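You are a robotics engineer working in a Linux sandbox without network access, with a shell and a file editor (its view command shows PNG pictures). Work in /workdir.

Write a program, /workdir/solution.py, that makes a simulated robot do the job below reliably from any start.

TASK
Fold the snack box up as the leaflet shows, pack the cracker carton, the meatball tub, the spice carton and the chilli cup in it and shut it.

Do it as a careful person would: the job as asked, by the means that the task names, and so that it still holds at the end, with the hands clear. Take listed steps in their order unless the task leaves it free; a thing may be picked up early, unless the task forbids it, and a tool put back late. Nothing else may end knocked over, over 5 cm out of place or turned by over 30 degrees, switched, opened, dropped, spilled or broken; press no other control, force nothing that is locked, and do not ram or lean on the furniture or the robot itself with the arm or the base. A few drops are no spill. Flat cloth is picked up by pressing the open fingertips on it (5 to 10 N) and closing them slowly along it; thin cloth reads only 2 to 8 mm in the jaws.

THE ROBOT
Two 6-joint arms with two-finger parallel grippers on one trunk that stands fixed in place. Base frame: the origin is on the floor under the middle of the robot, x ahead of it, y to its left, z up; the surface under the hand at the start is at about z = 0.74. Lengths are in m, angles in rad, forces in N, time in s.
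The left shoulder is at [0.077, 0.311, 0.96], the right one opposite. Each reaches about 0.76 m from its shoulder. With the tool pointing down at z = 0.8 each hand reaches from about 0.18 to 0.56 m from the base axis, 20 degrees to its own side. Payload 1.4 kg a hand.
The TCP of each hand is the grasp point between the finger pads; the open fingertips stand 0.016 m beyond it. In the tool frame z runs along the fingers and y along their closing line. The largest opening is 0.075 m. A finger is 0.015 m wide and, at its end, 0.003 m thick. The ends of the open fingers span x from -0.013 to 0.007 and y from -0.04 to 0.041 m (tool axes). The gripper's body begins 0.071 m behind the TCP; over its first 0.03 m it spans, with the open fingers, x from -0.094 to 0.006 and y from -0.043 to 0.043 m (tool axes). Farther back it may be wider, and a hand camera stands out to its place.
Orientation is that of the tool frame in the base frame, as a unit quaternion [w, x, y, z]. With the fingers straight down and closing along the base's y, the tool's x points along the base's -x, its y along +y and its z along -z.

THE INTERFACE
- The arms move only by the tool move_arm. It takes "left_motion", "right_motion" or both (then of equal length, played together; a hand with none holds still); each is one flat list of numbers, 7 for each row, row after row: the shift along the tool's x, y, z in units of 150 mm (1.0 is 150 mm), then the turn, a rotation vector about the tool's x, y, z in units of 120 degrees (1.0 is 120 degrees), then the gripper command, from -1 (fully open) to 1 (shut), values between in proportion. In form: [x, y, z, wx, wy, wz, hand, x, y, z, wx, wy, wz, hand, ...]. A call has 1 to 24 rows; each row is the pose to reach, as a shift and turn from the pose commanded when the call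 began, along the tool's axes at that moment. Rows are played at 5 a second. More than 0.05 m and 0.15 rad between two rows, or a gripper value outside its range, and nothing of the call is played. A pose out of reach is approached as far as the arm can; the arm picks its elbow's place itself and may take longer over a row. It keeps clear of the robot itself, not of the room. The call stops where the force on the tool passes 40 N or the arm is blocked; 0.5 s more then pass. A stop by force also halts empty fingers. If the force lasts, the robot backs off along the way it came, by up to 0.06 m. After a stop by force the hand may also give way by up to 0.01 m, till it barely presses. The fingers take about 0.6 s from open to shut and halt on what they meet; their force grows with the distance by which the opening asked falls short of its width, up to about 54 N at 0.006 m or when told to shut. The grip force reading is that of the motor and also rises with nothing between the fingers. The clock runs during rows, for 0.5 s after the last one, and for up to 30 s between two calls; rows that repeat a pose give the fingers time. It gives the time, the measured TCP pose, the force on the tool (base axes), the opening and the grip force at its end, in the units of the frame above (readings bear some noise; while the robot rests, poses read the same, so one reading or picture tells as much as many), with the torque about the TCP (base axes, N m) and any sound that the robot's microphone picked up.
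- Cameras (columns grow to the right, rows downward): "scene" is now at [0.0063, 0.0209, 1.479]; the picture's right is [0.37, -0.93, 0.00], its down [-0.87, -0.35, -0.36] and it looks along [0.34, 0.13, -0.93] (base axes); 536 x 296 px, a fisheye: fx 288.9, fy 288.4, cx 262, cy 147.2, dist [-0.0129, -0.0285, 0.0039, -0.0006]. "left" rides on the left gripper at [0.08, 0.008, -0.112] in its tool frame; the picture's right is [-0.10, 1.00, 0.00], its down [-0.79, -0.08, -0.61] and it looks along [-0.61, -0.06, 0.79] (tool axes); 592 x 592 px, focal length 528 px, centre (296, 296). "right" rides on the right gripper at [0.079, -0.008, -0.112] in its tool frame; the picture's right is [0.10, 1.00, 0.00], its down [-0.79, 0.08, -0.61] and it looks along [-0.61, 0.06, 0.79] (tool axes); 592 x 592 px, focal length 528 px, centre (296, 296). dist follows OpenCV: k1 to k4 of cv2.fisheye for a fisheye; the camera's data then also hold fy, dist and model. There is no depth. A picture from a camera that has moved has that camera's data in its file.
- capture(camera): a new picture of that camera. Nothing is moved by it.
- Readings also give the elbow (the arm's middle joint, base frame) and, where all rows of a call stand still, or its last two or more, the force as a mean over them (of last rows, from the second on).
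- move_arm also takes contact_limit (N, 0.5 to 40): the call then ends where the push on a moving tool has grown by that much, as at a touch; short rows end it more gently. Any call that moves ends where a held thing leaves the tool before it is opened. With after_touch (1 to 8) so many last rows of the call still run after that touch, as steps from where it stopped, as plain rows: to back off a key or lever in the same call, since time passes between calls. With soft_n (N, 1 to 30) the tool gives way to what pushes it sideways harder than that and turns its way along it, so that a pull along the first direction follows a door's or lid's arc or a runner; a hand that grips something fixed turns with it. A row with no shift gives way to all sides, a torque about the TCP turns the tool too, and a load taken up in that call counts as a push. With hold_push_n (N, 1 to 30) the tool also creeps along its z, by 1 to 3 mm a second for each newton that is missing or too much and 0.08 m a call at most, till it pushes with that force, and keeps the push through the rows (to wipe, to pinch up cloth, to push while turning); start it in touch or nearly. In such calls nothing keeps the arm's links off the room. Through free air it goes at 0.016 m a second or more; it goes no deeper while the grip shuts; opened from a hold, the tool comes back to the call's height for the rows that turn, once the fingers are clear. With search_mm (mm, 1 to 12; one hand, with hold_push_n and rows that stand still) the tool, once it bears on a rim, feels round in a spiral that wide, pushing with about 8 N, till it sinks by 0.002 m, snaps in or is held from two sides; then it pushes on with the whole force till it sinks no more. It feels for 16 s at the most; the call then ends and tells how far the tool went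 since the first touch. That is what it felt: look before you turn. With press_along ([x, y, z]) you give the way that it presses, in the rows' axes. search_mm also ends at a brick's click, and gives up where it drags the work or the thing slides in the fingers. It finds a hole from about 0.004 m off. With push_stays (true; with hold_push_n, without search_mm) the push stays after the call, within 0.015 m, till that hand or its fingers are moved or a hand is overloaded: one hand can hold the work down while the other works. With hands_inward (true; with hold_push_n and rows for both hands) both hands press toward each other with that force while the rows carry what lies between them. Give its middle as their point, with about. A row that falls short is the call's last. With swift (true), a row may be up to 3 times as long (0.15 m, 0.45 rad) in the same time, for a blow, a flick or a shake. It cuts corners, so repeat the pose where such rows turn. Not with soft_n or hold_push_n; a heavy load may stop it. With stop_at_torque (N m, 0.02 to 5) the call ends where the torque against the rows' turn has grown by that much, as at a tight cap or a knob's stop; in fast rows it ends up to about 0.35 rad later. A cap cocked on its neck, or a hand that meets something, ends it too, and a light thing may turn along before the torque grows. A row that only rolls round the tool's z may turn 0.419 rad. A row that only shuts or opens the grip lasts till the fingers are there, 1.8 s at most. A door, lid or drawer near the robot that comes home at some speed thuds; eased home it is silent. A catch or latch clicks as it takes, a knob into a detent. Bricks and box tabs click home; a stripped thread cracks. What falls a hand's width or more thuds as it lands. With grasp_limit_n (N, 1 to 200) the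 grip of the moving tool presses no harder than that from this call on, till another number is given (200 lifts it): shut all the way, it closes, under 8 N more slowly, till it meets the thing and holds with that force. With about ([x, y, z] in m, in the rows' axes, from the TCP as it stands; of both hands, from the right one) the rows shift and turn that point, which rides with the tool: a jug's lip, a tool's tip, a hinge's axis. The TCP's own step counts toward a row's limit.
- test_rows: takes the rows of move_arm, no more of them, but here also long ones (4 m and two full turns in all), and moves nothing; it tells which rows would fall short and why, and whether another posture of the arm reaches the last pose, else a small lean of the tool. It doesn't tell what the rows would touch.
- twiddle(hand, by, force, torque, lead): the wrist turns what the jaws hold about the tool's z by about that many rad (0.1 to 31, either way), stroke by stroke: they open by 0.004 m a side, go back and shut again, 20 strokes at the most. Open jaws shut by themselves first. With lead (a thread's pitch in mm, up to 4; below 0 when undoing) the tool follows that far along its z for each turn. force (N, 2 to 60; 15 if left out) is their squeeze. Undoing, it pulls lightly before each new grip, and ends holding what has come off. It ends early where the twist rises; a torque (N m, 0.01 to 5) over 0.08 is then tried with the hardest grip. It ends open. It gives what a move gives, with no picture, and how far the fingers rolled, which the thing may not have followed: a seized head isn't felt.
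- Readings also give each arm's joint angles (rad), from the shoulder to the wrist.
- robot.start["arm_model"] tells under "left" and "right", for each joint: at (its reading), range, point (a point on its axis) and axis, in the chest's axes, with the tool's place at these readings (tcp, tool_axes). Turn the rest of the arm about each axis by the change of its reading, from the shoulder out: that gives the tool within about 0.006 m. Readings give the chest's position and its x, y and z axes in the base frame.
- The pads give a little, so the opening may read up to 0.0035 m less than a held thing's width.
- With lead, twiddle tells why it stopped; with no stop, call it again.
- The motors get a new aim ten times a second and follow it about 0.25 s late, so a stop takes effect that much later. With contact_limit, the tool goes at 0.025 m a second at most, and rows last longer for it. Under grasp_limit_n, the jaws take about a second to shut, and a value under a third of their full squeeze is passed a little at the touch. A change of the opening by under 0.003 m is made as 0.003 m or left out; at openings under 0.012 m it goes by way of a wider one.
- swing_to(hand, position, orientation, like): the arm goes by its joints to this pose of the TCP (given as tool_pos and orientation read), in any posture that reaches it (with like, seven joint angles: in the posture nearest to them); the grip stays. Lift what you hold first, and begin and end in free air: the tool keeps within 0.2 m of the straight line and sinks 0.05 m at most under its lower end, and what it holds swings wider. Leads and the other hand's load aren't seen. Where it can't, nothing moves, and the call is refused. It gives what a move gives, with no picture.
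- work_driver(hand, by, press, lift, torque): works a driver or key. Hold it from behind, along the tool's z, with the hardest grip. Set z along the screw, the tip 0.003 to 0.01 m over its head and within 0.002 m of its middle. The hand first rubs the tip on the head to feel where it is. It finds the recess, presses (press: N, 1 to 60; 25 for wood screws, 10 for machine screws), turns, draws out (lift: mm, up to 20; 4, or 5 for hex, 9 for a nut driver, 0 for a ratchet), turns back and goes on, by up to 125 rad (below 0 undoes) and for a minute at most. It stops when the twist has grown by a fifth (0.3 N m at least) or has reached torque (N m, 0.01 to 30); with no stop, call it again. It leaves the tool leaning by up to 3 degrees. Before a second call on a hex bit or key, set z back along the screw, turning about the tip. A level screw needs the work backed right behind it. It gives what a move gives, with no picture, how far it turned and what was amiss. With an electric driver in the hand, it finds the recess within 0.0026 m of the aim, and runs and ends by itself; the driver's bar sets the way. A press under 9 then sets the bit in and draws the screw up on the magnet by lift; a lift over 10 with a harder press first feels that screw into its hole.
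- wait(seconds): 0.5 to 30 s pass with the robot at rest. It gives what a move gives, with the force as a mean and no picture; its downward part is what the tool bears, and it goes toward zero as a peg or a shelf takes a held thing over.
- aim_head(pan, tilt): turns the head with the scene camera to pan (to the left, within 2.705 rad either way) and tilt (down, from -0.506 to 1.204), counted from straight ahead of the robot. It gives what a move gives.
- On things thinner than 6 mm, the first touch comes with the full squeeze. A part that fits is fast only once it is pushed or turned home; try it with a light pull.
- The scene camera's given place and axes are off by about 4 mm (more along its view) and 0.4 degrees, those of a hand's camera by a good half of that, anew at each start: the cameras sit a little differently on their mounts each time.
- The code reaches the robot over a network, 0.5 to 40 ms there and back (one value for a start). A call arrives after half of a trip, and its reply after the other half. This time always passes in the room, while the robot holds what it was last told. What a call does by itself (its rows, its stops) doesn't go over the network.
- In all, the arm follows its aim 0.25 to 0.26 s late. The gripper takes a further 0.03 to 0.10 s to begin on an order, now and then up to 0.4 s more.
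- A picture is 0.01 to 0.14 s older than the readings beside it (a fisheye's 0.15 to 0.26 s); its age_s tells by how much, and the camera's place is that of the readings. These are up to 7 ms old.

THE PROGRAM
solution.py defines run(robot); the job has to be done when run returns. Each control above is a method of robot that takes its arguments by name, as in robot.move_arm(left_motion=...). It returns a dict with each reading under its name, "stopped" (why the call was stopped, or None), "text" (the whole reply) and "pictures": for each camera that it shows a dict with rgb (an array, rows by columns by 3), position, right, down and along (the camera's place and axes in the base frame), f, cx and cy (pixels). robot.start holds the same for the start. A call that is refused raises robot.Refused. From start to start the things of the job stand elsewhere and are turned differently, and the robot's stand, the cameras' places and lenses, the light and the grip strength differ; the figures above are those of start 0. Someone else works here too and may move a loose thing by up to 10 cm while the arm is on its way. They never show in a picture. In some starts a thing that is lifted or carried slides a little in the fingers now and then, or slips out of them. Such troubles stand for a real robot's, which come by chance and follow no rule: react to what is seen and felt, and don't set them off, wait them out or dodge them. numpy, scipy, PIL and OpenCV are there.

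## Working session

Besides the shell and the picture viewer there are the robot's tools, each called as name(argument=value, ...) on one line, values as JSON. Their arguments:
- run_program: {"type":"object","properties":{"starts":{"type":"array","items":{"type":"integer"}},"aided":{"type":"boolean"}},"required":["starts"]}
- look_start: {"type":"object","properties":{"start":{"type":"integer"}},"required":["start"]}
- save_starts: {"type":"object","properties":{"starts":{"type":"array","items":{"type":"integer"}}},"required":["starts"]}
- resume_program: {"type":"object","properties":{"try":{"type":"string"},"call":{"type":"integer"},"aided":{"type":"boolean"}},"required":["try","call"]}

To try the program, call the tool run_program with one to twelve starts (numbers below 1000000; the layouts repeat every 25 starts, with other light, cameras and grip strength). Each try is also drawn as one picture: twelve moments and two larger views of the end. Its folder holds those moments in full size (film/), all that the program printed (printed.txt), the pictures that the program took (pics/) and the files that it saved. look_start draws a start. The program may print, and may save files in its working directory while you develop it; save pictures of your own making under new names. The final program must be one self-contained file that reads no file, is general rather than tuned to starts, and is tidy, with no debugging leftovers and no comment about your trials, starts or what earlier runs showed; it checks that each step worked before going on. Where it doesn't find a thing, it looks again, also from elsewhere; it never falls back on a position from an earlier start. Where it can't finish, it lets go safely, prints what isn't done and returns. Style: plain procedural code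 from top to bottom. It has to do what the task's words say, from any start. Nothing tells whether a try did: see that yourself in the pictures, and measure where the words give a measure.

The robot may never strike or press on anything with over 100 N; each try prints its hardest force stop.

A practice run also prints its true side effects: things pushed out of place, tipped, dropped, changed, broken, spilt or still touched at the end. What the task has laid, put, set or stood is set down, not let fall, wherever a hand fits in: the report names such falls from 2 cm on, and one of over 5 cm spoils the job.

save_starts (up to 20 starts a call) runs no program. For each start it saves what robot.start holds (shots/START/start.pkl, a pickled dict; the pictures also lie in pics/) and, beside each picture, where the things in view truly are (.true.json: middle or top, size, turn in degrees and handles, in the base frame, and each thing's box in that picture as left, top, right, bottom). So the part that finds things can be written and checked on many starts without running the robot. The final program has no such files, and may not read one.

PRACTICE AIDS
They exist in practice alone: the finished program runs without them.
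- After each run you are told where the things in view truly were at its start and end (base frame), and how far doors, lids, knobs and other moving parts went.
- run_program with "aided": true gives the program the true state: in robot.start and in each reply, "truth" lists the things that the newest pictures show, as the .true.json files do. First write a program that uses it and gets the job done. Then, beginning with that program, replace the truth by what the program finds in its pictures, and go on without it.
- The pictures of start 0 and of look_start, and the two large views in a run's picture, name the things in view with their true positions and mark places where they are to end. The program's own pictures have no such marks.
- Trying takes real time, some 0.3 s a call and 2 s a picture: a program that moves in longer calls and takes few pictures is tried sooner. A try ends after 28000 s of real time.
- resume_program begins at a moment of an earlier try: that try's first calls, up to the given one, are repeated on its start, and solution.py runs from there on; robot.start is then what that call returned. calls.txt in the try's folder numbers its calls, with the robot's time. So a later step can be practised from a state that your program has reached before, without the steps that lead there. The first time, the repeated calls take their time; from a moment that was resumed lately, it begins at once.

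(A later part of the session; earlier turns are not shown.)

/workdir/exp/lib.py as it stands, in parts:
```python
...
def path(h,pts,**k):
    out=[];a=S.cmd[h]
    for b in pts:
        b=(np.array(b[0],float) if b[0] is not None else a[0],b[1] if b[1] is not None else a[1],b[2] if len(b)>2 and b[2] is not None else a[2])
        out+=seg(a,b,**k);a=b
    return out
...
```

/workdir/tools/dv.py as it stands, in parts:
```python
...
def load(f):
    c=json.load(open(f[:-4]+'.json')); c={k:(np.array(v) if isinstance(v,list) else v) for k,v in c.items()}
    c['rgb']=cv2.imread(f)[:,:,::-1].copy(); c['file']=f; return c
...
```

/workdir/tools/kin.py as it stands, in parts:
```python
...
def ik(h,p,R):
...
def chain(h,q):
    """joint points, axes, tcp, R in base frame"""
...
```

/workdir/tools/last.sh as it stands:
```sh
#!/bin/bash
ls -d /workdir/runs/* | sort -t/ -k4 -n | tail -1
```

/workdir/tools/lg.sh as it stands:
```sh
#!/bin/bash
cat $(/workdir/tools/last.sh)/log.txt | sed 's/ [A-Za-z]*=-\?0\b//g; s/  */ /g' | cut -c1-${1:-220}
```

resume_program(try="runs/009_start4", call=4, aided=true)

```text
start 4: the program ran to its end; ended at 136 s after 80 calls; force stops 0; side effects: none; picture: runs/014_start4/film.png
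truly, at the start (base frame, m): snack box middle [0.392, -0.187, 0.741], turned -180.0 degrees; cracker carton middle [0.344, 0.103, 0.761], turned 144.0 degrees; snack box inside top [0.392, -0.189, 0.743], turned -180.0 degrees; meatball tub middle [0.513, 0.233, 0.762], turned 144.0 degrees; spice carton middle [0.437, 0.128, 0.76], turned 144.0 degrees; chilli cup middle [0.414, 0.225, 0.761], turned 144.0 degrees; snack box right front ear middle [0.275, -0.08, 0.741], turned to -0.0 degrees (shut 90.0, open 0.0); snack box right side middle [0.275, -0.187, 0.741], turned to 0.0 degrees (shut 90.0, open 0.0); goods board middle [0.426, 0.173, 0.746], turned 144.0 degrees; snack box front wall middle [0.391, -0.081, 0.741], turned to -0.0 degrees (shut 90.0, open 0.0); snack box wall top middle [0.391, -0.053, 0.741], turned to -0.0 degrees (shut 90.0, open 0.0); snack box inner wall middle [0.391, -0.025, 0.741], turned to -0.0 degrees (shut 90.0, open 0.0); snack box right back ear middle [0.276, -0.293, 0.741], turned to 0.0 degrees (shut 90.0, open 0.0); snack box back wall middle [0.392, -0.293, 0.741], turned to -0.0 degrees (shut 90.0, open 0.0); snack box left front ear middle [0.507, -0.079, 0.741], turned to -0.0 degrees (shut 90.0, open 0.0); snack box left side middle [0.508, -0.186, 0.741], turned to 0.0 degrees (shut 90.0, open 0.0)
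truly, at the end (base frame, m): snack box middle [0.39, -0.186, 0.742], turned -176.0 degrees; cracker carton middle [0.344, 0.103, 0.761], turned 144.0 degrees; meatball tub middle [0.513, 0.233, 0.762], turned 144.0 degrees; spice carton middle [0.437, 0.128, 0.76], turned 144.0 degrees; chilli cup middle [0.414, 0.225, 0.761], turned 144.0 degrees; snack box right side middle [0.274, -0.194, 0.743], turned to 3.1 degrees (shut 90.0, open 0.0); snack box right front ear middle [0.267, -0.087, 0.743], turned to 0.0 degrees (shut 90.0, open 0.0); snack box right back ear middle [0.282, -0.3, 0.743], turned to 0.0 degrees (shut 90.0, open 0.0); snack box front wall middle [0.383, -0.08, 0.742], turned to 0.0 degrees (shut 90.0, open 0.0); snack box back wall middle [0.397, -0.293, 0.742], turned to -0.0 degrees (shut 90.0, open 0.0); snack box wall top middle [0.381, -0.053, 0.742], turned to -0.0 degrees (shut 90.0, open 0.0); snack box inner wall middle [0.379, -0.025, 0.742], turned to -0.0 degrees (shut 90.0, open 0.0); snack box right lid wing middle [0.299, -0.404, 0.742], turned to 0.1 degrees (shut 90.0, open 0.0); snack box left side middle [0.506, -0.179, 0.742], turned to 0.0 degrees (shut 90.0, open 0.0); snack box lid middle [0.404, -0.393, 0.741], turned to 0.0 degrees (shut 90.0, open 0.0); snack box left front ear middle [0.499, -0.071, 0.742], turned to 0.0 degrees (shut 90.0, open 0.0)
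truly, parts that move: snack box right front ear turns from 90 (shut) to 0 (open) degrees: -0 at the start, -0 to -0 on the way, 0 at the end; snack box right side turns from 90 (shut) to 0 (open) degrees: 0 at the start, 0 to 18.2 on the way, 3.1 at the end; snack box front wall turns from 90 (shut) to 0 (open) degrees: -0 at the start, -0 to -0 on the way, 0 at the end; snack box wall top turns from 90 (shut) to 0 (open) degrees: -0 at the start, -0 to -0 on the way, -0 at the end; snack box inner wall turns from 90 (shut) to 0 (open) degrees: -0 at the start, -0 to -0 on the way, -0 at the end; snack box right back ear turns from 90 (shut) to 0 (open) degrees: 0 at the start, 0 to 0 on the way, 0 at the end; snack box back wall turns from 90 (shut) to 0 (open) degrees: -0 at the start, -0 to 0.1 on the way, -0 at the end; snack box left front ear turns from 90 (shut) to 0 (open) degrees: -0 at the start, -0 to -0 on the way, 0 at the end
```

```bash
cd /workdir; tools/lg.sh
```

```text
8 (-1, 4, 0, 'f') r tip [-71.1 2.3 2.3] err [ 3.1 2.7 12.1] F [-3.3, 0.8, 13.0] w 70.1 5.1 | box [0.391, -0.187, 0.741] -180.0 t0
 -2 near [-141.3 -0.3] far [-71.5 2.4] w 69.8 3.8 Fz 13.7 Sn -0.0
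 0 near [-141.2 0.6] far [-71.8 2.1] w 69.4 2.7 Fz 11.3 Sn 1.1
 2 near [-141.2 3.1] far [-71.8 2.2] w 69.4 2.5 Fz 12.1 Sn 3.9
 4 near [-139.2 5.9] far [-73.5 2.3] w 65.8 2.4 Fz 11.1 Sn 6.7
 6 near [-139.1 7.7] far [-73.6 2.2] w 65.8 2.4 Fz 10.3 Sn 8.8
 9 near [-124.3 8.6] far [-79. 2.7] w 45.7 0.1 Fz 8.7 Sn 0.0
 rest 0.0
18 (-4, 4, 0, 'f') r tip [-84.1 0.7 2.3] err [-3.2 0.9 13.4] F [-4.4, -1.1, 17.8] w 57.6 3.1 | box [0.392, -0.186, 0.741] -180.0 t0
 -2 near [-142.1 -0.1] far [-84.6 2.5] w 57.6 2.7 Fz 15.1 Sn 0.0
 0 near [-142. 1.5] far [-84.6 2.4] w 57.4 2.6 Fz 11.4 Sn 1.8
 2 near [-142. 2.9] far [-84.6 2.2] w 57.4 3.2 Fz 12.2 Sn 4.0
 4 near [-139.9 5. ] far [-88.1 2.2] w 51.9 4.2 Fz 13.3 Sn 5.6
 6 near [-139.6 6.4] far [-88.1 2.3] w 51.7 3.8 Fz 10.0 Sn 7.3
 9 near [-139.2 9.6] far [-88. 2.4] w 51.7 3.8 Fz 10.7 Sn 10.7
 12 near [-121.8 8.2] far [-93.2 2.9] w 29.1 0.0 Fz 8.1 Sn 0.0
 rest 0.0
29 (-4, 10, 0, 'f') r tip [-84.8 -0.2 2.3] err [-3.5 0. 13.5] F [-2.3, 2.0, 17.5] w 56.9 9.9 | box [0.39, -0.187, 0.741] -179.0 t0
 -2 near [-142.3 -0.2] far [-86. 2.3] w 56.3 7.2 Fz 14.8 Sn 0.1
 0 near [-142.2 0.8] far [-85.9 2.2] w 56.3 5.9 Fz 13.4 Sn 1.4
 2 near [-142.1 3.1] far [-85.8 2.2] w 56.3 6.0 Fz 11.8 Sn 4.0
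 4 near [-140.4 5.4] far [-88.7 2.3] w 51.7 9.5 Fz 13.3 Sn 6.5
 6 near [-140.1 6.8] far [-88.7 2.4] w 51.6 9.1 Fz 11.5 Sn 8.2
 9 near [-139.8 9.7] far [-88.9 2.4] w 51.4 8.3 Fz 12.2 Sn 11.8
 12 near [-139.3 12.6] far [-88.9 2.7] w 51.4 6.7 Fz 12.8 Sn 14.8
 16 near [-126.9 11.8] far [-96.1 3.4] w 31.9 0.1 Fz 6.1 Sn 2.7
 rest 2.7
41 (-4, 6, 15, 'f') r tip [-85.3 -0.9 2.9] err [-4.6 -0.6 14.1] F [-4.6, -2.6, 27.3] w 58.3 9.0 | Sn=3 box [0.39, -0.188, 0.741] -180.0 t0
 -2 near [-144. 0.7] far [-85.7 3. ] w 58.3 8.6 Fz 21.6 Sn 2.6
 0 near [-143.6 2. ] far [-85.6 2.9] w 58.0 6.9 Fz 19.3 Sn 4.0
 2 near [-143.2 4.3] far [-85.3 3.1] w 58.0 6.4 Fz 18.8 Sn 6.6
 4 near [-143.2 5.9] far [-85.3 3.1] w 58.0 6.2 Fz 16.7 Sn 8.6
 6 near [-142.6 7.9] far [-84.9 3. ] w 57.9 6.0 Fz 16.7 Sn 11.2
 9 near [-142. 11.4] far [-84.7 3.4] w 57.8 4.6 Fz 14.3 Sn 15.1
 12 near [-141. 14.4] far [-84.4 3.4] w 57.6 3.9 Fz 11.7 Sn 18.2
 16 near [-126.2 13.6] far [-89.5 4.1] w 37.9 0.1 Fz 11.2 Sn 3.5
 rest 3.5
 rest 3.5
 flat 3.1
58 (-4, 6, -15, 'f') r tip [-94.6 -3.6 4.3] err [-3.7 -3.1 15.5] F [-2.6, 2.4, 12.5] w 36.7 6.0 | Sn=1 box [0.395, -0.187, 0.742] -177.0 t0
 -2 near [-131.8 1.7] far [-95.3 3.8] w 36.6 6.1 Fz 10.3 Sn 0.7
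 0 near [-131.7 3.1] far [-95.1 4.2] w 36.6 5.5 Fz 9.5 Sn 2.2
 2 near [-131.7 4.6] far [-95.1 4.4] w 36.6 5.6 Fz 9.8 Sn 4.3
 4 near [-131.5 6. ] far [-95. 4.7] w 36.6 6.2 Fz 11.0 Sn 6.0
 6 near [-131.2 8. ] far [-94.7 5.1] w 36.6 5.3 Fz 9.9 Sn 7.1
 9 near [-122. 7.1] far [-99.3 4.1] w 22.9 0.0 Fz 9.6 Sn 0.2
 rest 3.0
68 (-4, 6, 0, 'p') r tip [-86.8 -0.3 2.4] err [-4.6 0.1 13.5] F [-4.2, 1.5, 18.4] w 54.9 6.0 | Sn=3 box [0.391, -0.186, 0.741] -176.0 t0
 -2 near [-142. -0.3] far [-87.2 2.3] w 54.9 6.2 Fz 15.4 Sn 2.9
 0 near [-142.1 1. ] far [-87.3 2.2] w 54.9 6.2 Fz 13.1 Sn 4.3
 2 near [-142.1 2.7] far [-87.3 2.3] w 54.8 4.9 Fz 11.3 Sn 6.5
 4 near [-141.8 4.9] far [-87. 2.3] w 54.8 5.0 Fz 12.2 Sn 9.1
 6 near [-141.4 6.9] far [-87. 2.4] w 54.6 5.1 Fz 12.2 Sn 11.4
 9 near [-141. 9.9] far [-86.9 2.4] w 54.6 4.6 Fz 9.9 Sn 12.3
 12 near [-140.5 12.8] far [-87.1 2.5] w 54.4 3.6 Fz 11.8 Sn 15.7
 16 near [-138.9 16.7] far [-87.2 2.7] w 53.6 0.0 Fz 9.1 Sn 4.0
 20 near [-137.9 20.4] far [-87.3 2.9] w 53.6 0.2 Fz 10.2 Sn 4.0
 25 near [-135.9 25. ] far [-87. 3.1] w 53.6 0.1 Fz 7.8 Sn 4.0
 rest 4.0
 rest 4.0
 flat 3.1
```

```bash
cd /workdir; cat > tools/stiff.py <<'E'
from dv import *
rows=[]
for run,h,lo in (('014_start4','right',6),('011_start4','right',6),('009_start4','left',6),('007_start4','left',66),('007_start4','right',5)):
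    L=pickle.load(open(f'runs/{run}/log.pkl','rb'))
    for e in L:
        if e['kind']!='move' or e['n']<lo: continue
        if run[:3]=='007' and h=='right' and e['n']>17: continue
        if run[:3]=='009' and e['n']>13: continue
        q=ik(h,np.array(e[h+'_tool_pos']),Rot.from_quat(np.roll(e[h+'_orientation'],-1)).as_matrix()); q=np.array(e[h+'_joint angles'])[[0,1,3,4,5,6]]
        qc=ik(h,*e['cmd'][h][:2]); P,A,p,R,_=chain(h,q)
        tau=np.cross(A,p-P)@np.array(e[h+'_wrist_force'])+A@np.array(e[h+'_ft_torque'])
        rows.append((int(run[:3]),*(q-qc),*tau))
rows=np.array(rows)
for sel,name in ((rows[:,0]>7,'contact'),(rows[:,0]==7,'free')):
  r=rows[sel]; print(name)
  for j in range(6):
    x,y=r[:,1+j],r[:,7+j]; k=np.polyfit(x,y,1); print(j,'k',k.round(2),'range dq',np.percentile(x,[3,97]).round(4),'tau',np.percentile(y,[3,97]).round(2),'res',np.std(y-np.polyval(k,x)).round(3))
E
python3 tools/stiff.py
```

```text
contact
0 k [62.06  0.06] range dq [-0.005  0.014] tau [-0.35  1.15] res 0.241
1 k [54.98 -0.16] range dq [-0.057  0.01 ] tau [-3.91  0.31] res 0.432
2 k [43.12 -0.09] range dq [-0.022  0.004] tau [-1.74  0.69] res 0.552
3 k [15.57  0.07] range dq [-0.004  0.092] tau [-0.69  1.47] res 0.451
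4 k [3.86 0.06] range dq [-0.01   0.038] tau [-0.16  0.44] res 0.164
5 k [12.49  0.02] range dq [-0.008  0.021] tau [-0.1   0.36] res 0.09
free
0 k [-1.06  0.1 ] range dq [-0.142  0.005] tau [-1.14  1.41] res 0.724
1 k [-0.37 -0.29] range dq [-0.019  0.366] tau [-1.22  0.6 ] res 0.536
2 k [-0.63 -0.71] range dq [-0.806  0.017] tau [-2.94  1.94] res 1.419
3 k [ 1.36 -0.49] range dq [-0.014  0.503] tau [-2.34  1.39] res 1.068
4 k [ 0.47 -0.  ] range dq [-0.322  0.01 ] tau [-0.5   0.47] res 0.267
5 k [ 0.02 -0.  ] range dq [-0.058  0.496] tau [-0.2   0.29] res 0.155
```

```bash
cd /workdir; python3 - <<'E'
import sys; sys.path.insert(0,'tools')
from dv import *
K=np.array([80,80,80,10,10,10.])
for run,h,ns in (('011_start4','right',(6,7,8,9,10,11,20,25)),('009_start4','left',(7,9,10,11,12,13)),('014_start4','right',(41,49,58))):
    L=pickle.load(open(f'runs/{run}/log.pkl','rb'))
    for e in L:
        if e['n'] not in ns or e['kind']!='move': continue
        q=np.array(e[h+'_joint angles'])[[0,1,3,4,5,6]]
        qc=ik(h,*e['cmd'][h][:2]); P,A,p,R,_=chain(h,q)
        tau=np.cross(A,p-P)@np.array(e[h+'_wrist_force'])+A@np.array(e[h+'_ft_torque'])
        print(run[:3],e['n'],'Kdq',((q-qc)*K).round(2),'tau',tau.round(2),'Jz',np.cross(A,p-P)[:,2].round(2),e[h+'_wrist_force'])
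E
```

```text
011 6 Kdq [ 0.16 -0.45 -0.58  0.03 -0.04  0.06] tau [-0.35 -0.6  -0.39  0.1   0.34 -0.07] Jz [ 0.   -0.23 -0.16  0.01  0.04 -0.  ] [0.9, -1.2, 2.9]
011 7 Kdq [ 0.16 -0.24 -0.64  0.06 -0.04  0.06] tau [-0.25 -0.14  0.21  0.29  0.17  0.05] Jz [ 0.   -0.23 -0.14  0.01  0.04 -0.  ] [-0.2, -1.1, 1.6]
011 8 Kdq [ 0.16 -0.84 -0.57  0.1  -0.04  0.08] tau [-0.1  -0.82 -0.64 -0.07  0.17 -0.01] Jz [ 0.   -0.23 -0.13  0.01  0.04 -0.  ] [0.6, 0.0, 3.2]
011 9 Kdq [ 0.32 -2.15 -0.77  0.3  -0.    0.09] tau [ 0.07 -1.82 -0.4   0.52  0.35  0.03] Jz [ 0.   -0.23 -0.13  0.01  0.04 -0.  ] [-2.0, -1.0, 9.4]
011 10 Kdq [ 0.48 -3.39 -1.01  0.48  0.06  0.11] tau [ 0.51 -2.55 -0.01  1.15  0.27  0.2 ] Jz [ 0.   -0.23 -0.13  0.01  0.04 -0.  ] [-5.4, -0.8, 14.7]
011 11 Kdq [ 0.88 -4.75 -1.21  0.68  0.13  0.15] tau [ 0.74 -3.85 -0.74  1.11  0.5   0.11] Jz [ 0.   -0.23 -0.13  0.01  0.04 -0.  ] [-6.0, -0.5, 19.9]
011 20 Kdq [ 1.21 -3.77 -1.4   0.75  0.08  0.21] tau [ 1.19 -2.96 -0.32  1.26 -0.26  0.39] Jz [ 0.   -0.23 -0.11  0.05  0.02  0.01] [-6.1, 2.1, 14.5]
011 25 Kdq [ 0.41 -3.15 -0.24  0.43 -0.05  0.12] tau [ 0.13 -1.8   0.24  1.47 -0.06  0.29] Jz [ 0.   -0.24 -0.05  0.13 -0.    0.02] [-2.1, -0.5, 8.7]
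009 7 Kdq [ 0.04 -1.36  0.19  0.02 -0.01  0.02] tau [-0.05 -0.54  0.09  0.29  0.04 -0.01] Jz [-0.   -0.57 -0.35 -0.12  0.   -0.  ] [-1.0, 1.5, 1.7]
009 9 Kdq [ 0.04 -1.23  0.07  0.05 -0.01  0.02] tau [ 0.04 -1.38 -0.63 -0.06  0.02 -0.03] Jz [-0.   -0.57 -0.34 -0.12  0.   -0.  ] [-0.5, 0.6, 2.9]
009 10 Kdq [ 0.04 -1.76 -0.02  0.02 -0.01  0.02] tau [-0.35 -0.65 -0.35 -0.06  0.15  0.  ] Jz [-0.   -0.57 -0.34 -0.12  0.   -0.  ] [0.4, 0.3, 1.3]
009 11 Kdq [ 0.04 -2.46 -0.07  0.05 -0.01  0.02] tau [-0.74 -0.97  0.45  0.67  0.27 -0.06] Jz [-0.   -0.57 -0.35 -0.12  0.   -0.  ] [-1.8, 4.5, 3.4]
009 12 Kdq [ 0.04 -3.09 -0.09 -0.01 -0.01  0.02] tau [ 0.61 -2.45 -0.65  0.19 -0.16  0.1 ] Jz [-0.   -0.57 -0.35 -0.12  0.   -0.  ] [-3.1, 2.4, 5.7]
009 13 Kdq [ 0.04 -3.67 -0.07 -0.04 -0.01  0.02] tau [ 0.23 -1.98  0.15  0.66  0.    0.05] Jz [-0.   -0.58 -0.35 -0.13  0.   -0.  ] [-4.1, 4.8, 5.6]
014 41 Kdq [-0.13 -5.3  -1.47  1.06 -0.1   0.09] tau [-0.02 -4.5  -1.51  1.05  0.06  0.22] Jz [ 0.   -0.23 -0.17 -0.03  0.01 -0.  ] [-4.6, -2.6, 27.3]
014 49 Kdq [-0.09 -2.88 -1.35  0.23  0.07  0.02] tau [-0.1  -2.08 -0.02  1.12 -0.05  0.2 ] Jz [ 0.   -0.24 -0.13  0.03 -0.02  0.01] [-2.9, -1.9, 11.2]
014 58 Kdq [ 0.89 -3.25 -0.75  0.81  0.17  0.14] tau [ 0.71 -2.56 -0.92  0.84  0.27  0.12] Jz [ 0.   -0.21 -0.08  0.06  0.07 -0.  ] [-2.6, 2.4, 12.5]
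```

```bash
cd /workdir; ls . tools exp runs; cat exp/lib.py
```

```text
.:
exp
pics
runs
shots
solution.py
start0
tmp
tools

exp:
__pycache__
e1.py
e2.py
e3.py
e4.py
e5.py
lib.py

runs:
002_start1
004_start4
005_start4
006_start4
007_start4
008_start4
009_start4
010_start4
011_start4
012_start4
013_start4
014_start4

tools:
__pycache__
cal1.py
cal2.py
dv.py
edgefit.py
flatfit.py
geom.py
kin.py
kin0.py
last.sh
layouts.py
lg.sh
pics.py
stiff.py
import numpy as np, json, time, os, sys, pickle
from scipy.spatial.transform import Rotation as Rot
sys.path.insert(0,'/workdir/tools')
from kin import *
np.set_printoptions(precision=4,suppress=True,linewidth=200)
def quat(R):
    q=Rot.from_matrix(R).as_quat(); return [float(q[3]),float(q[0]),float(q[1]),float(q[2])]
def mat(q): return Rot.from_quat([q[1],q[2],q[3],q[0]]).as_matrix()
def rv(R): return Rot.from_matrix(R).as_rotvec()
def ex(v): return Rot.from_rotvec(v).as_matrix()
class S: pass
S.log=[]; S.cmd={}; S.n=0; S.truth={}
def begin(robot,state=None):
    S.robot=robot; S.r=robot.start
    sys.stdout=open('log.txt','w',buffering=1)
    for h in ('left','right'):
        S.cmd[h]=(np.array(S.r[h+'_tool_pos']),mat(S.r[h+'_orientation']),S.r[h+'_gripper_width'])
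    if state:
        L=pickle.load(open(f'/workdir/runs/{state[0]}/log.pkl','rb'))
        e=[x for x in L if x['n']==state[1]][0]; S.cmd=dict(e['cmd']); S.n=state[1]; S.truth=dict(e['alltruth']); S.log=[x for x in L if x['n']<=state[1]]
    for t in S.r.get('truth',[]): S.truth[t['name']]=t
def note(r,kind):
    S.n+=1
    if 'left_tool_pos' in r: S.r=r
    for t in r.get('truth',[]): S.truth[t['name']]=t
    e={k:v for k,v in r.items() if k not in('pictures','arm_model')}
    e['cams']={c:{k:v for k,v in p.items() if k!='rgb'} for c,p in r.get('pictures',{}).items()}
    e.update(n=S.n,kind=kind,cmd=dict(S.cmd),alltruth=dict(S.truth)); S.log.append(e)
    return r
def end(): pickle.dump(S.log,open('log.pkl','wb'))
def pose(h): return np.array(S.r[h+'_tool_pos']),mat(S.r[h+'_orientation'])
def swing(h,p,R):
    try: r=S.robot.swing_to(hand=h,position=[float(v) for v in p],orientation=quat(R))
    except S.robot.Refused as e:
        print('refused',e); raise
    S.cmd[h]=(np.array(p,float),R,S.cmd[h][2]); return note(r,'swing')
def cap(c): return note(S.robot.capture(camera=c),'cap')
def head(pan,tilt): return note(S.robot.aim_head(pan=pan,tilt=tilt),'head')
def wait(s): return note(S.robot.wait(seconds=s),'wait')
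def play(paths,**kw):
    n=max(len(v) for v in paths.values())
    for i in range(0,n,24):
        a={};last={}
        for h,v in paths.items():
            v=(v+[v[-1]]*(n-len(v)))[i:i+24]; p0,R0,_=S.cmd[h]; rows=[]
            for p,R,g in v: rows+=[*((p-p0)@R0/0.15),*(rv(R0.T@R)/np.radians(120)),float(np.clip(1-2*g/0.075,-1,1))]
            a[h+'_motion']=[float(x) for x in rows]; last[h]=v[-1]
        r=S.robot.move_arm(**a,**kw); S.cmd.update(last); note(r,'move')
        for l in r['text'].split('\n'):
            if not l.startswith(('left_','right_','chest','head','time_s','left joints','right joints','truth')): print('  >>',S.n,l[:200])
        if r['stopped']:
            print('STOP',S.n,r['stopped'])
            for h in paths: S.cmd[h]=(*pose(h),last[h][2])
            break
    return r
def seg(a,b,step=0.03,turn=0.13,n=None):
    w=rv(a[1].T@b[1])
    n=n or max(1,int(np.ceil(max(np.linalg.norm(b[0]-a[0])/step,np.linalg.norm(w)/turn))))
    return [(a[0]+(b[0]-a[0])*t,a[1]@ex(w*t),a[2]+(b[2]-a[2])*t) for t in np.arange(1,n+1)/n]
def path(h,pts,**k):
    out=[];a=S.cmd[h]
    for b in pts:
        b=(np.array(b[0],float) if b[0] is not None else a[0],b[1] if b[1] is not None else a[1],b[2] if len(b)>2 and b[2] is not None else a[2])
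        out+=seg(a,b,**k);a=b
    return out
def go(h,p=None,R=None,g=None,step=0.03,turn=0.13,n=None,hold=0,**kw):
    v=path(h,[(p,R,g)],step=step,turn=turn,n=n)
    return play({h:v+[v[-1]]*hold},**kw)
def show(h,tag=''):
    p,R=pose(h); c=S.cmd[h]
    print(S.n,tag,h[0],'p',(p*1000).round(1),'err',((p-c[0])*1000).round(1),'rot',np.degrees(rv(R@c[1].T)).round(1),'F',S.r[h+'_wrist_force'],'w',S.r[h+'_gripper_width'],S.r[h+'_grasp_force'])
SH={'right side':'Sn','left side':'Sf','right front ear':'Efn','left front ear':'Eff','right back ear':'Ebn','left back ear':'Ebf','front wall':'FW','wall top':'WT','inner wall':'IW','back wall':'BW','lid':'L','lid flap':'LF','right lid wing':'Wn','left lid wing':'Wf'}
def angles(r):
    T={t['name']:t for t in r.get('truth',[])}
    s=' '.join(f"{v}={T['snack box '+k]['now']:.0f}" for k,v in SH.items() if 'snack box '+k in T)
    b=T.get('snack box')
    return s+(f" box {b['centre']} {b['yaw']} t{b['tilt']}" if b else '')
def boxframe():
    b=S.truth['snack box']; c=np.array(b['centre']); c[2]=0.74
    return c,Rz(b['yaw']-180)
CAL=pickle.load(open('/workdir/tmp/cal4.pkl','rb'))
def truepose(h,p,R):
    q=ik(h,p,R); x=CAL[h]; P,AX,_,_,_=chain(h,q); dq=x[:6]+gravity(h,q)*x[6:12]*0.01
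    for i in range(5,-1,-1):
        E=ex(AX[i]*dq[i]); p=P[i]+E@(p-P[i]); R=E@R
    return p+x[18:21],R
def tocmd(h,p,R):
    pc,Rc=np.array(p,float),R
    for _ in range(3):
        a,A=truepose(h,pc,Rc); pc=pc+p-a; Rc=R@A.T@Rc
    return pc,Rc
def tipcmd(h,tip,R,g,side=0):
    """tip: mm in box frame, R in box frame; side: which finger's inner tip edge (+1: +y finger)"""
    Rb=S.B@R; p=S.o+S.B@np.array(tip)/1000-Rb@np.array([0,side*g/2,0.016])
    p,Rb=tocmd(h,p,Rb); return p+S.adj.get(h,0),Rb,g
S.adj={}
def tipnow(h,side=0):
    p,R=truepose(h,*pose(h)); return (p+R@np.array([0,side*S.r[h+'_gripper_width']/2,0.016])-S.o)@S.B*1000
def tgo(h,tip,R,g,side=0,**k):
    p,R,g=tipcmd(h,tip,R,g,side); return go(h,p,R,g,**k)
def rep(h,tag='',side=0):
    p,R=pose(h); c=S.cmd[h]
    print(S.n,tag,h[0],'tip',tipnow(h,side).round(1),'err',((p-c[0])@S.B*1000).round(1),'F',S.r[h+'_wrist_force'],'w %.1f'%(S.r[h+'_gripper_width']*1000),S.r[h+'_grasp_force'],'|',angles(S.r))
PL=([0.25,0.5,1.0],Rz(45)@Ry(-15)@DOWN);PR=([0.2,-0.6,1.0],Rz(-65)@Ry(-15)@DOWN)
def now(k):
    n='snack box '+{v:a for a,v in SH.items()}[k]
    return S.truth[n]['now']
```

```bash
cd /workdir; cat tools/kin.py; cat exp/e5.py; cat tools/lg.sh tools/pics.py
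```

```text
import numpy as np
from scipy.spatial.transform import Rotation as Rot
def Rx(a): return Rot.from_rotvec([np.radians(a),0,0]).as_matrix()
def Ry(a): return Rot.from_rotvec([0,np.radians(a),0]).as_matrix()
def Rz(a): return Rot.from_rotvec([0,0,np.radians(a)]).as_matrix()
DOWN=np.diag([-1.,1,-1])
LO=np.array([-2.583,-1.535,0.035,-1.535,0.035,-2.059]);HI=np.array([3.019,2.059,3.054,1.535,3.106,2.059])
L1=0.264;L2=np.hypot(0.245,0.06);A2=np.arctan2(0.06,0.245)
def ik(h,p,R):
    s=1 if h=='left' else -1
    w=np.array(p)-0.1664*R[:,2]-0.044*R[:,0]-np.array([0.06,0.3*s,0.96])
    yaw=np.arctan2(w[1],w[0]); Q=Rz(-np.degrees(yaw))@R
    z=Q[:,2]; side=np.arcsin(np.clip(z[1],-1,1)); pitch=np.arctan2(-z[2],z[0])
    if pitch<-np.pi/2: pitch+=2*np.pi
    r=np.hypot(w[0],w[1])-0.02-0.074*np.cos(pitch); hh=w[2]+0.074*np.sin(pitch)
    d=np.hypot(r,hh); c=(L1**2+L2**2-d*d)/(2*L1*L2)
    if abs(c)>1: return None
    el=np.arccos(c); q3=np.pi-el+A2
    q1=np.arctan2(r,hh)-np.arccos((L1**2+d*d-L2**2)/(2*L1*d))
    q4=pitch-(q1+q3-np.pi/2)
    M=(Ry(np.degrees(pitch))@Rz(np.degrees(side))).T@Q
    roll=np.arctan2(M[2,1],M[1,1])
    return np.array([-s*yaw,q1,q3,q4,np.pi/2+s*side,-s*roll])
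def margin(h,p,R):
    q=ik(h,p,R)
    return -9 if q is None else min((q-LO).min(),(HI-q).min())
if __name__=='__main__':
    import pickle
    for s in (0,1,7):
        st=pickle.load(open(f'shots/{s}/start.pkl','rb'))
        for h in ('left','right'):
            q=st[h+'_orientation']; R=Rot.from_quat([*q[1:],q[0]]).as_matrix()
            print(ik(h,st[h+'_tool_pos'],R).round(3),st[h+'_joint angles'])
    for p,R in [([0.25,-0.6,1.0],Rz(-60)@Ry(-15)@DOWN),([0.52,-0.2,0.98],Ry(-20)@DOWN),([0.55,-0.1,0.95],Ry(-15)@DOWN),([0.55,-0.3,0.95],Ry(-15)@DOWN),([0.40,-0.15,0.92],Ry(15)@DOWN),([0.40,-0.35,0.95],Ry(5)@DOWN)]:
        print(ik('right',p,R),margin('right',p,R))
    for z in (0.76,0.8,0.85,0.9,0.95,1.0):
      for tilt in (-45,-20,0,20):
        rs=[r for r in np.arange(0.05,0.8,0.005) if margin('right',[0.06+r,-0.3,z],Ry(tilt)@DOWN)>0.03]
        print(z,tilt,(round(rs[0],3),round(rs[-1],3)) if rs else None,end=' | ')
      print()
PT=np.array([[0.06,0,-0.0409],[0.08,0,0],[0.08,0,0.264],[0.325,0,0.324],[0.399,0,0.324],[0.4344,0,0.324]])
def chain(h,q):
    """joint points, axes, tcp, R in base frame"""
    s=1 if h=='left' else -1
    AX=np.array([[0,0,-s],[0,1,0],[0,1,0],[0,1,0],[0,0,s],[-s,0,0]],float)
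    d=np.asarray(q)-[0,0,np.pi/2,0,np.pi/2,0]
    R=np.eye(3);t=np.array([0,0.3*s,0.96]);P=[];A=[];F=[]
    for i in range(6):
        P.append(R@PT[i]+t);A.append(R@AX[i])
        R=R@Rot.from_rotvec(AX[i]*d[i]).as_matrix(); t=P[-1]-R@PT[i]; F.append((R,t))
    return np.array(P),np.array(A),R@np.array([0.5654,0,0.28])+t,R@np.array([[0,0,1],[0,1,0],[-1,0,0.]]),F
MASS=[(0,(0.06,0,0)),(1.47,(0.08,0,0.13)),(0.98,(0.20,0,0.32)),(0.47,(0.38,0,0.375)),(0.40,(0.40,0,0.324)),(0.6,(0.48,0,0.315))]
def gravity(h,q):
    P,A,p,R,F=chain(h,q)
    C=[F[i][0]@np.array(MASS[i][1])+F[i][1] for i in range(6)]
    return np.array([sum(A[j]@np.cross(C[i]-P[j],[0,0,-9.81*MASS[i][0]]) for i in range(j,6)) for j in range(6)])
import sys; sys.path.insert(0,'/workdir/exp')
from lib import *
def run(robot):
    begin(robot,('009_start4',4))
    try:
        S.o,S.B=boxframe(); first=True
        for a0,F,pitch,mode in ((-1,4,0,'f'),(-4,4,0,'f'),(-4,10,0,'f'),(-4,6,15,'f'),(-4,6,-15,'f'),(-4,6,0,'p')):
            S.o,S.B=boxframe()
            R=lambda a: Ry(a)@Rx(pitch)@Rz(90)@DOWN
            g=0.075
            if first: swing('right',*tipcmd('right',[-72,0,60],R(-1),g,-1)[:2]); first=False
            tgo('right',[-72,0,20],R(a0),g,-1,hold=2,grasp_limit_n=F)
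            tgo('right',[-72,0,-10],R(a0),g,-1,step=0.004)
            go('right',g=0,hold=2); rep('right',(a0,F,pitch,mode),-1)
            w=S.r['right_gripper_width']; x0=tipnow('right',-1)[0]-2
            for a in (-2,0,2,4,6,9,12,16,20,25):
                p,Rr,_=tipcmd('right',[x0,0,-10],R(a),w+0.002,-1); go('right',p,Rr,0 if mode=='f' else w-0.003)
                tp=tipnow('right',1);tf=tipnow('right',-1)
                print('   ',a,'near',tp[[0,2]].round(1),'far',tf[[0,2]].round(1),'w %.1f'%(S.r['right_gripper_width']*1000),S.r['right_grasp_force'],'Fz',S.r['right_wrist_force'][2],'Sn',now('Sn'))
                if S.r['right_gripper_width']<w-0.008: break
            tgo('right',[x0,0,25],R(a),w+0.008,-1,n=2,hold=2); print('   rest',now('Sn'))
            if now('Sn')>3:
                wait(5); print('   rest',now('Sn'))
                tgo('right',[-100,0,45],R(0),0.0,-1);tgo('right',[-125,0,45],R(0),0.0,-1);tgo('right',[-125,0,-3],R(0),0.0,-1,step=0.005);tgo('right',[-125,0,30],R(0),0.0,-1); print('   flat',now('Sn'))
    finally: end()
#!/bin/bash
cat $(/workdir/tools/last.sh)/log.txt | sed 's/ [A-Za-z]*=-\?0\b//g; s/  */ /g' | cut -c1-${1:-220}
import sys,glob,cv2,numpy as np,subprocess
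from dv import grid
a=sys.argv[1:]
run=subprocess.check_output('/workdir/tools/last.sh').decode().strip()
if a and 'start' in a[0]: run=glob.glob('/workdir/runs/'+a.pop(0)+'*')[0]
sz=int(a[0]) if a else 450
fs=sorted(glob.glob(run+'/pics/*.png')); fs=[f for f in fs if not f.split('/')[-1].startswith('000')]
if len(a)>1: fs=eval('fs['+a[1]+']') if ':' in a[1] else [fs[int(i)] for i in a[1].split(',')]
ims=[]
for f in fs:
    im=cv2.imread(f)
    if 'scene' in f: im=im[28:268,148:388]
    else: im=im[::-1,::-1]
    im=cv2.resize(im,(sz,sz),interpolation=cv2.INTER_CUBIC if im.shape[0]<sz else cv2.INTER_AREA); im=(255*(im/255.)**0.75).astype(np.uint8)
    cv2.putText(im,f.split('/')[-1][:-4],(3,14),0,0.5,(0,255,255),1); ims.append(im)
cv2.imwrite('/workdir/tmp/a.png',grid(ims,min(len(ims),max(1,1600//sz))))
```

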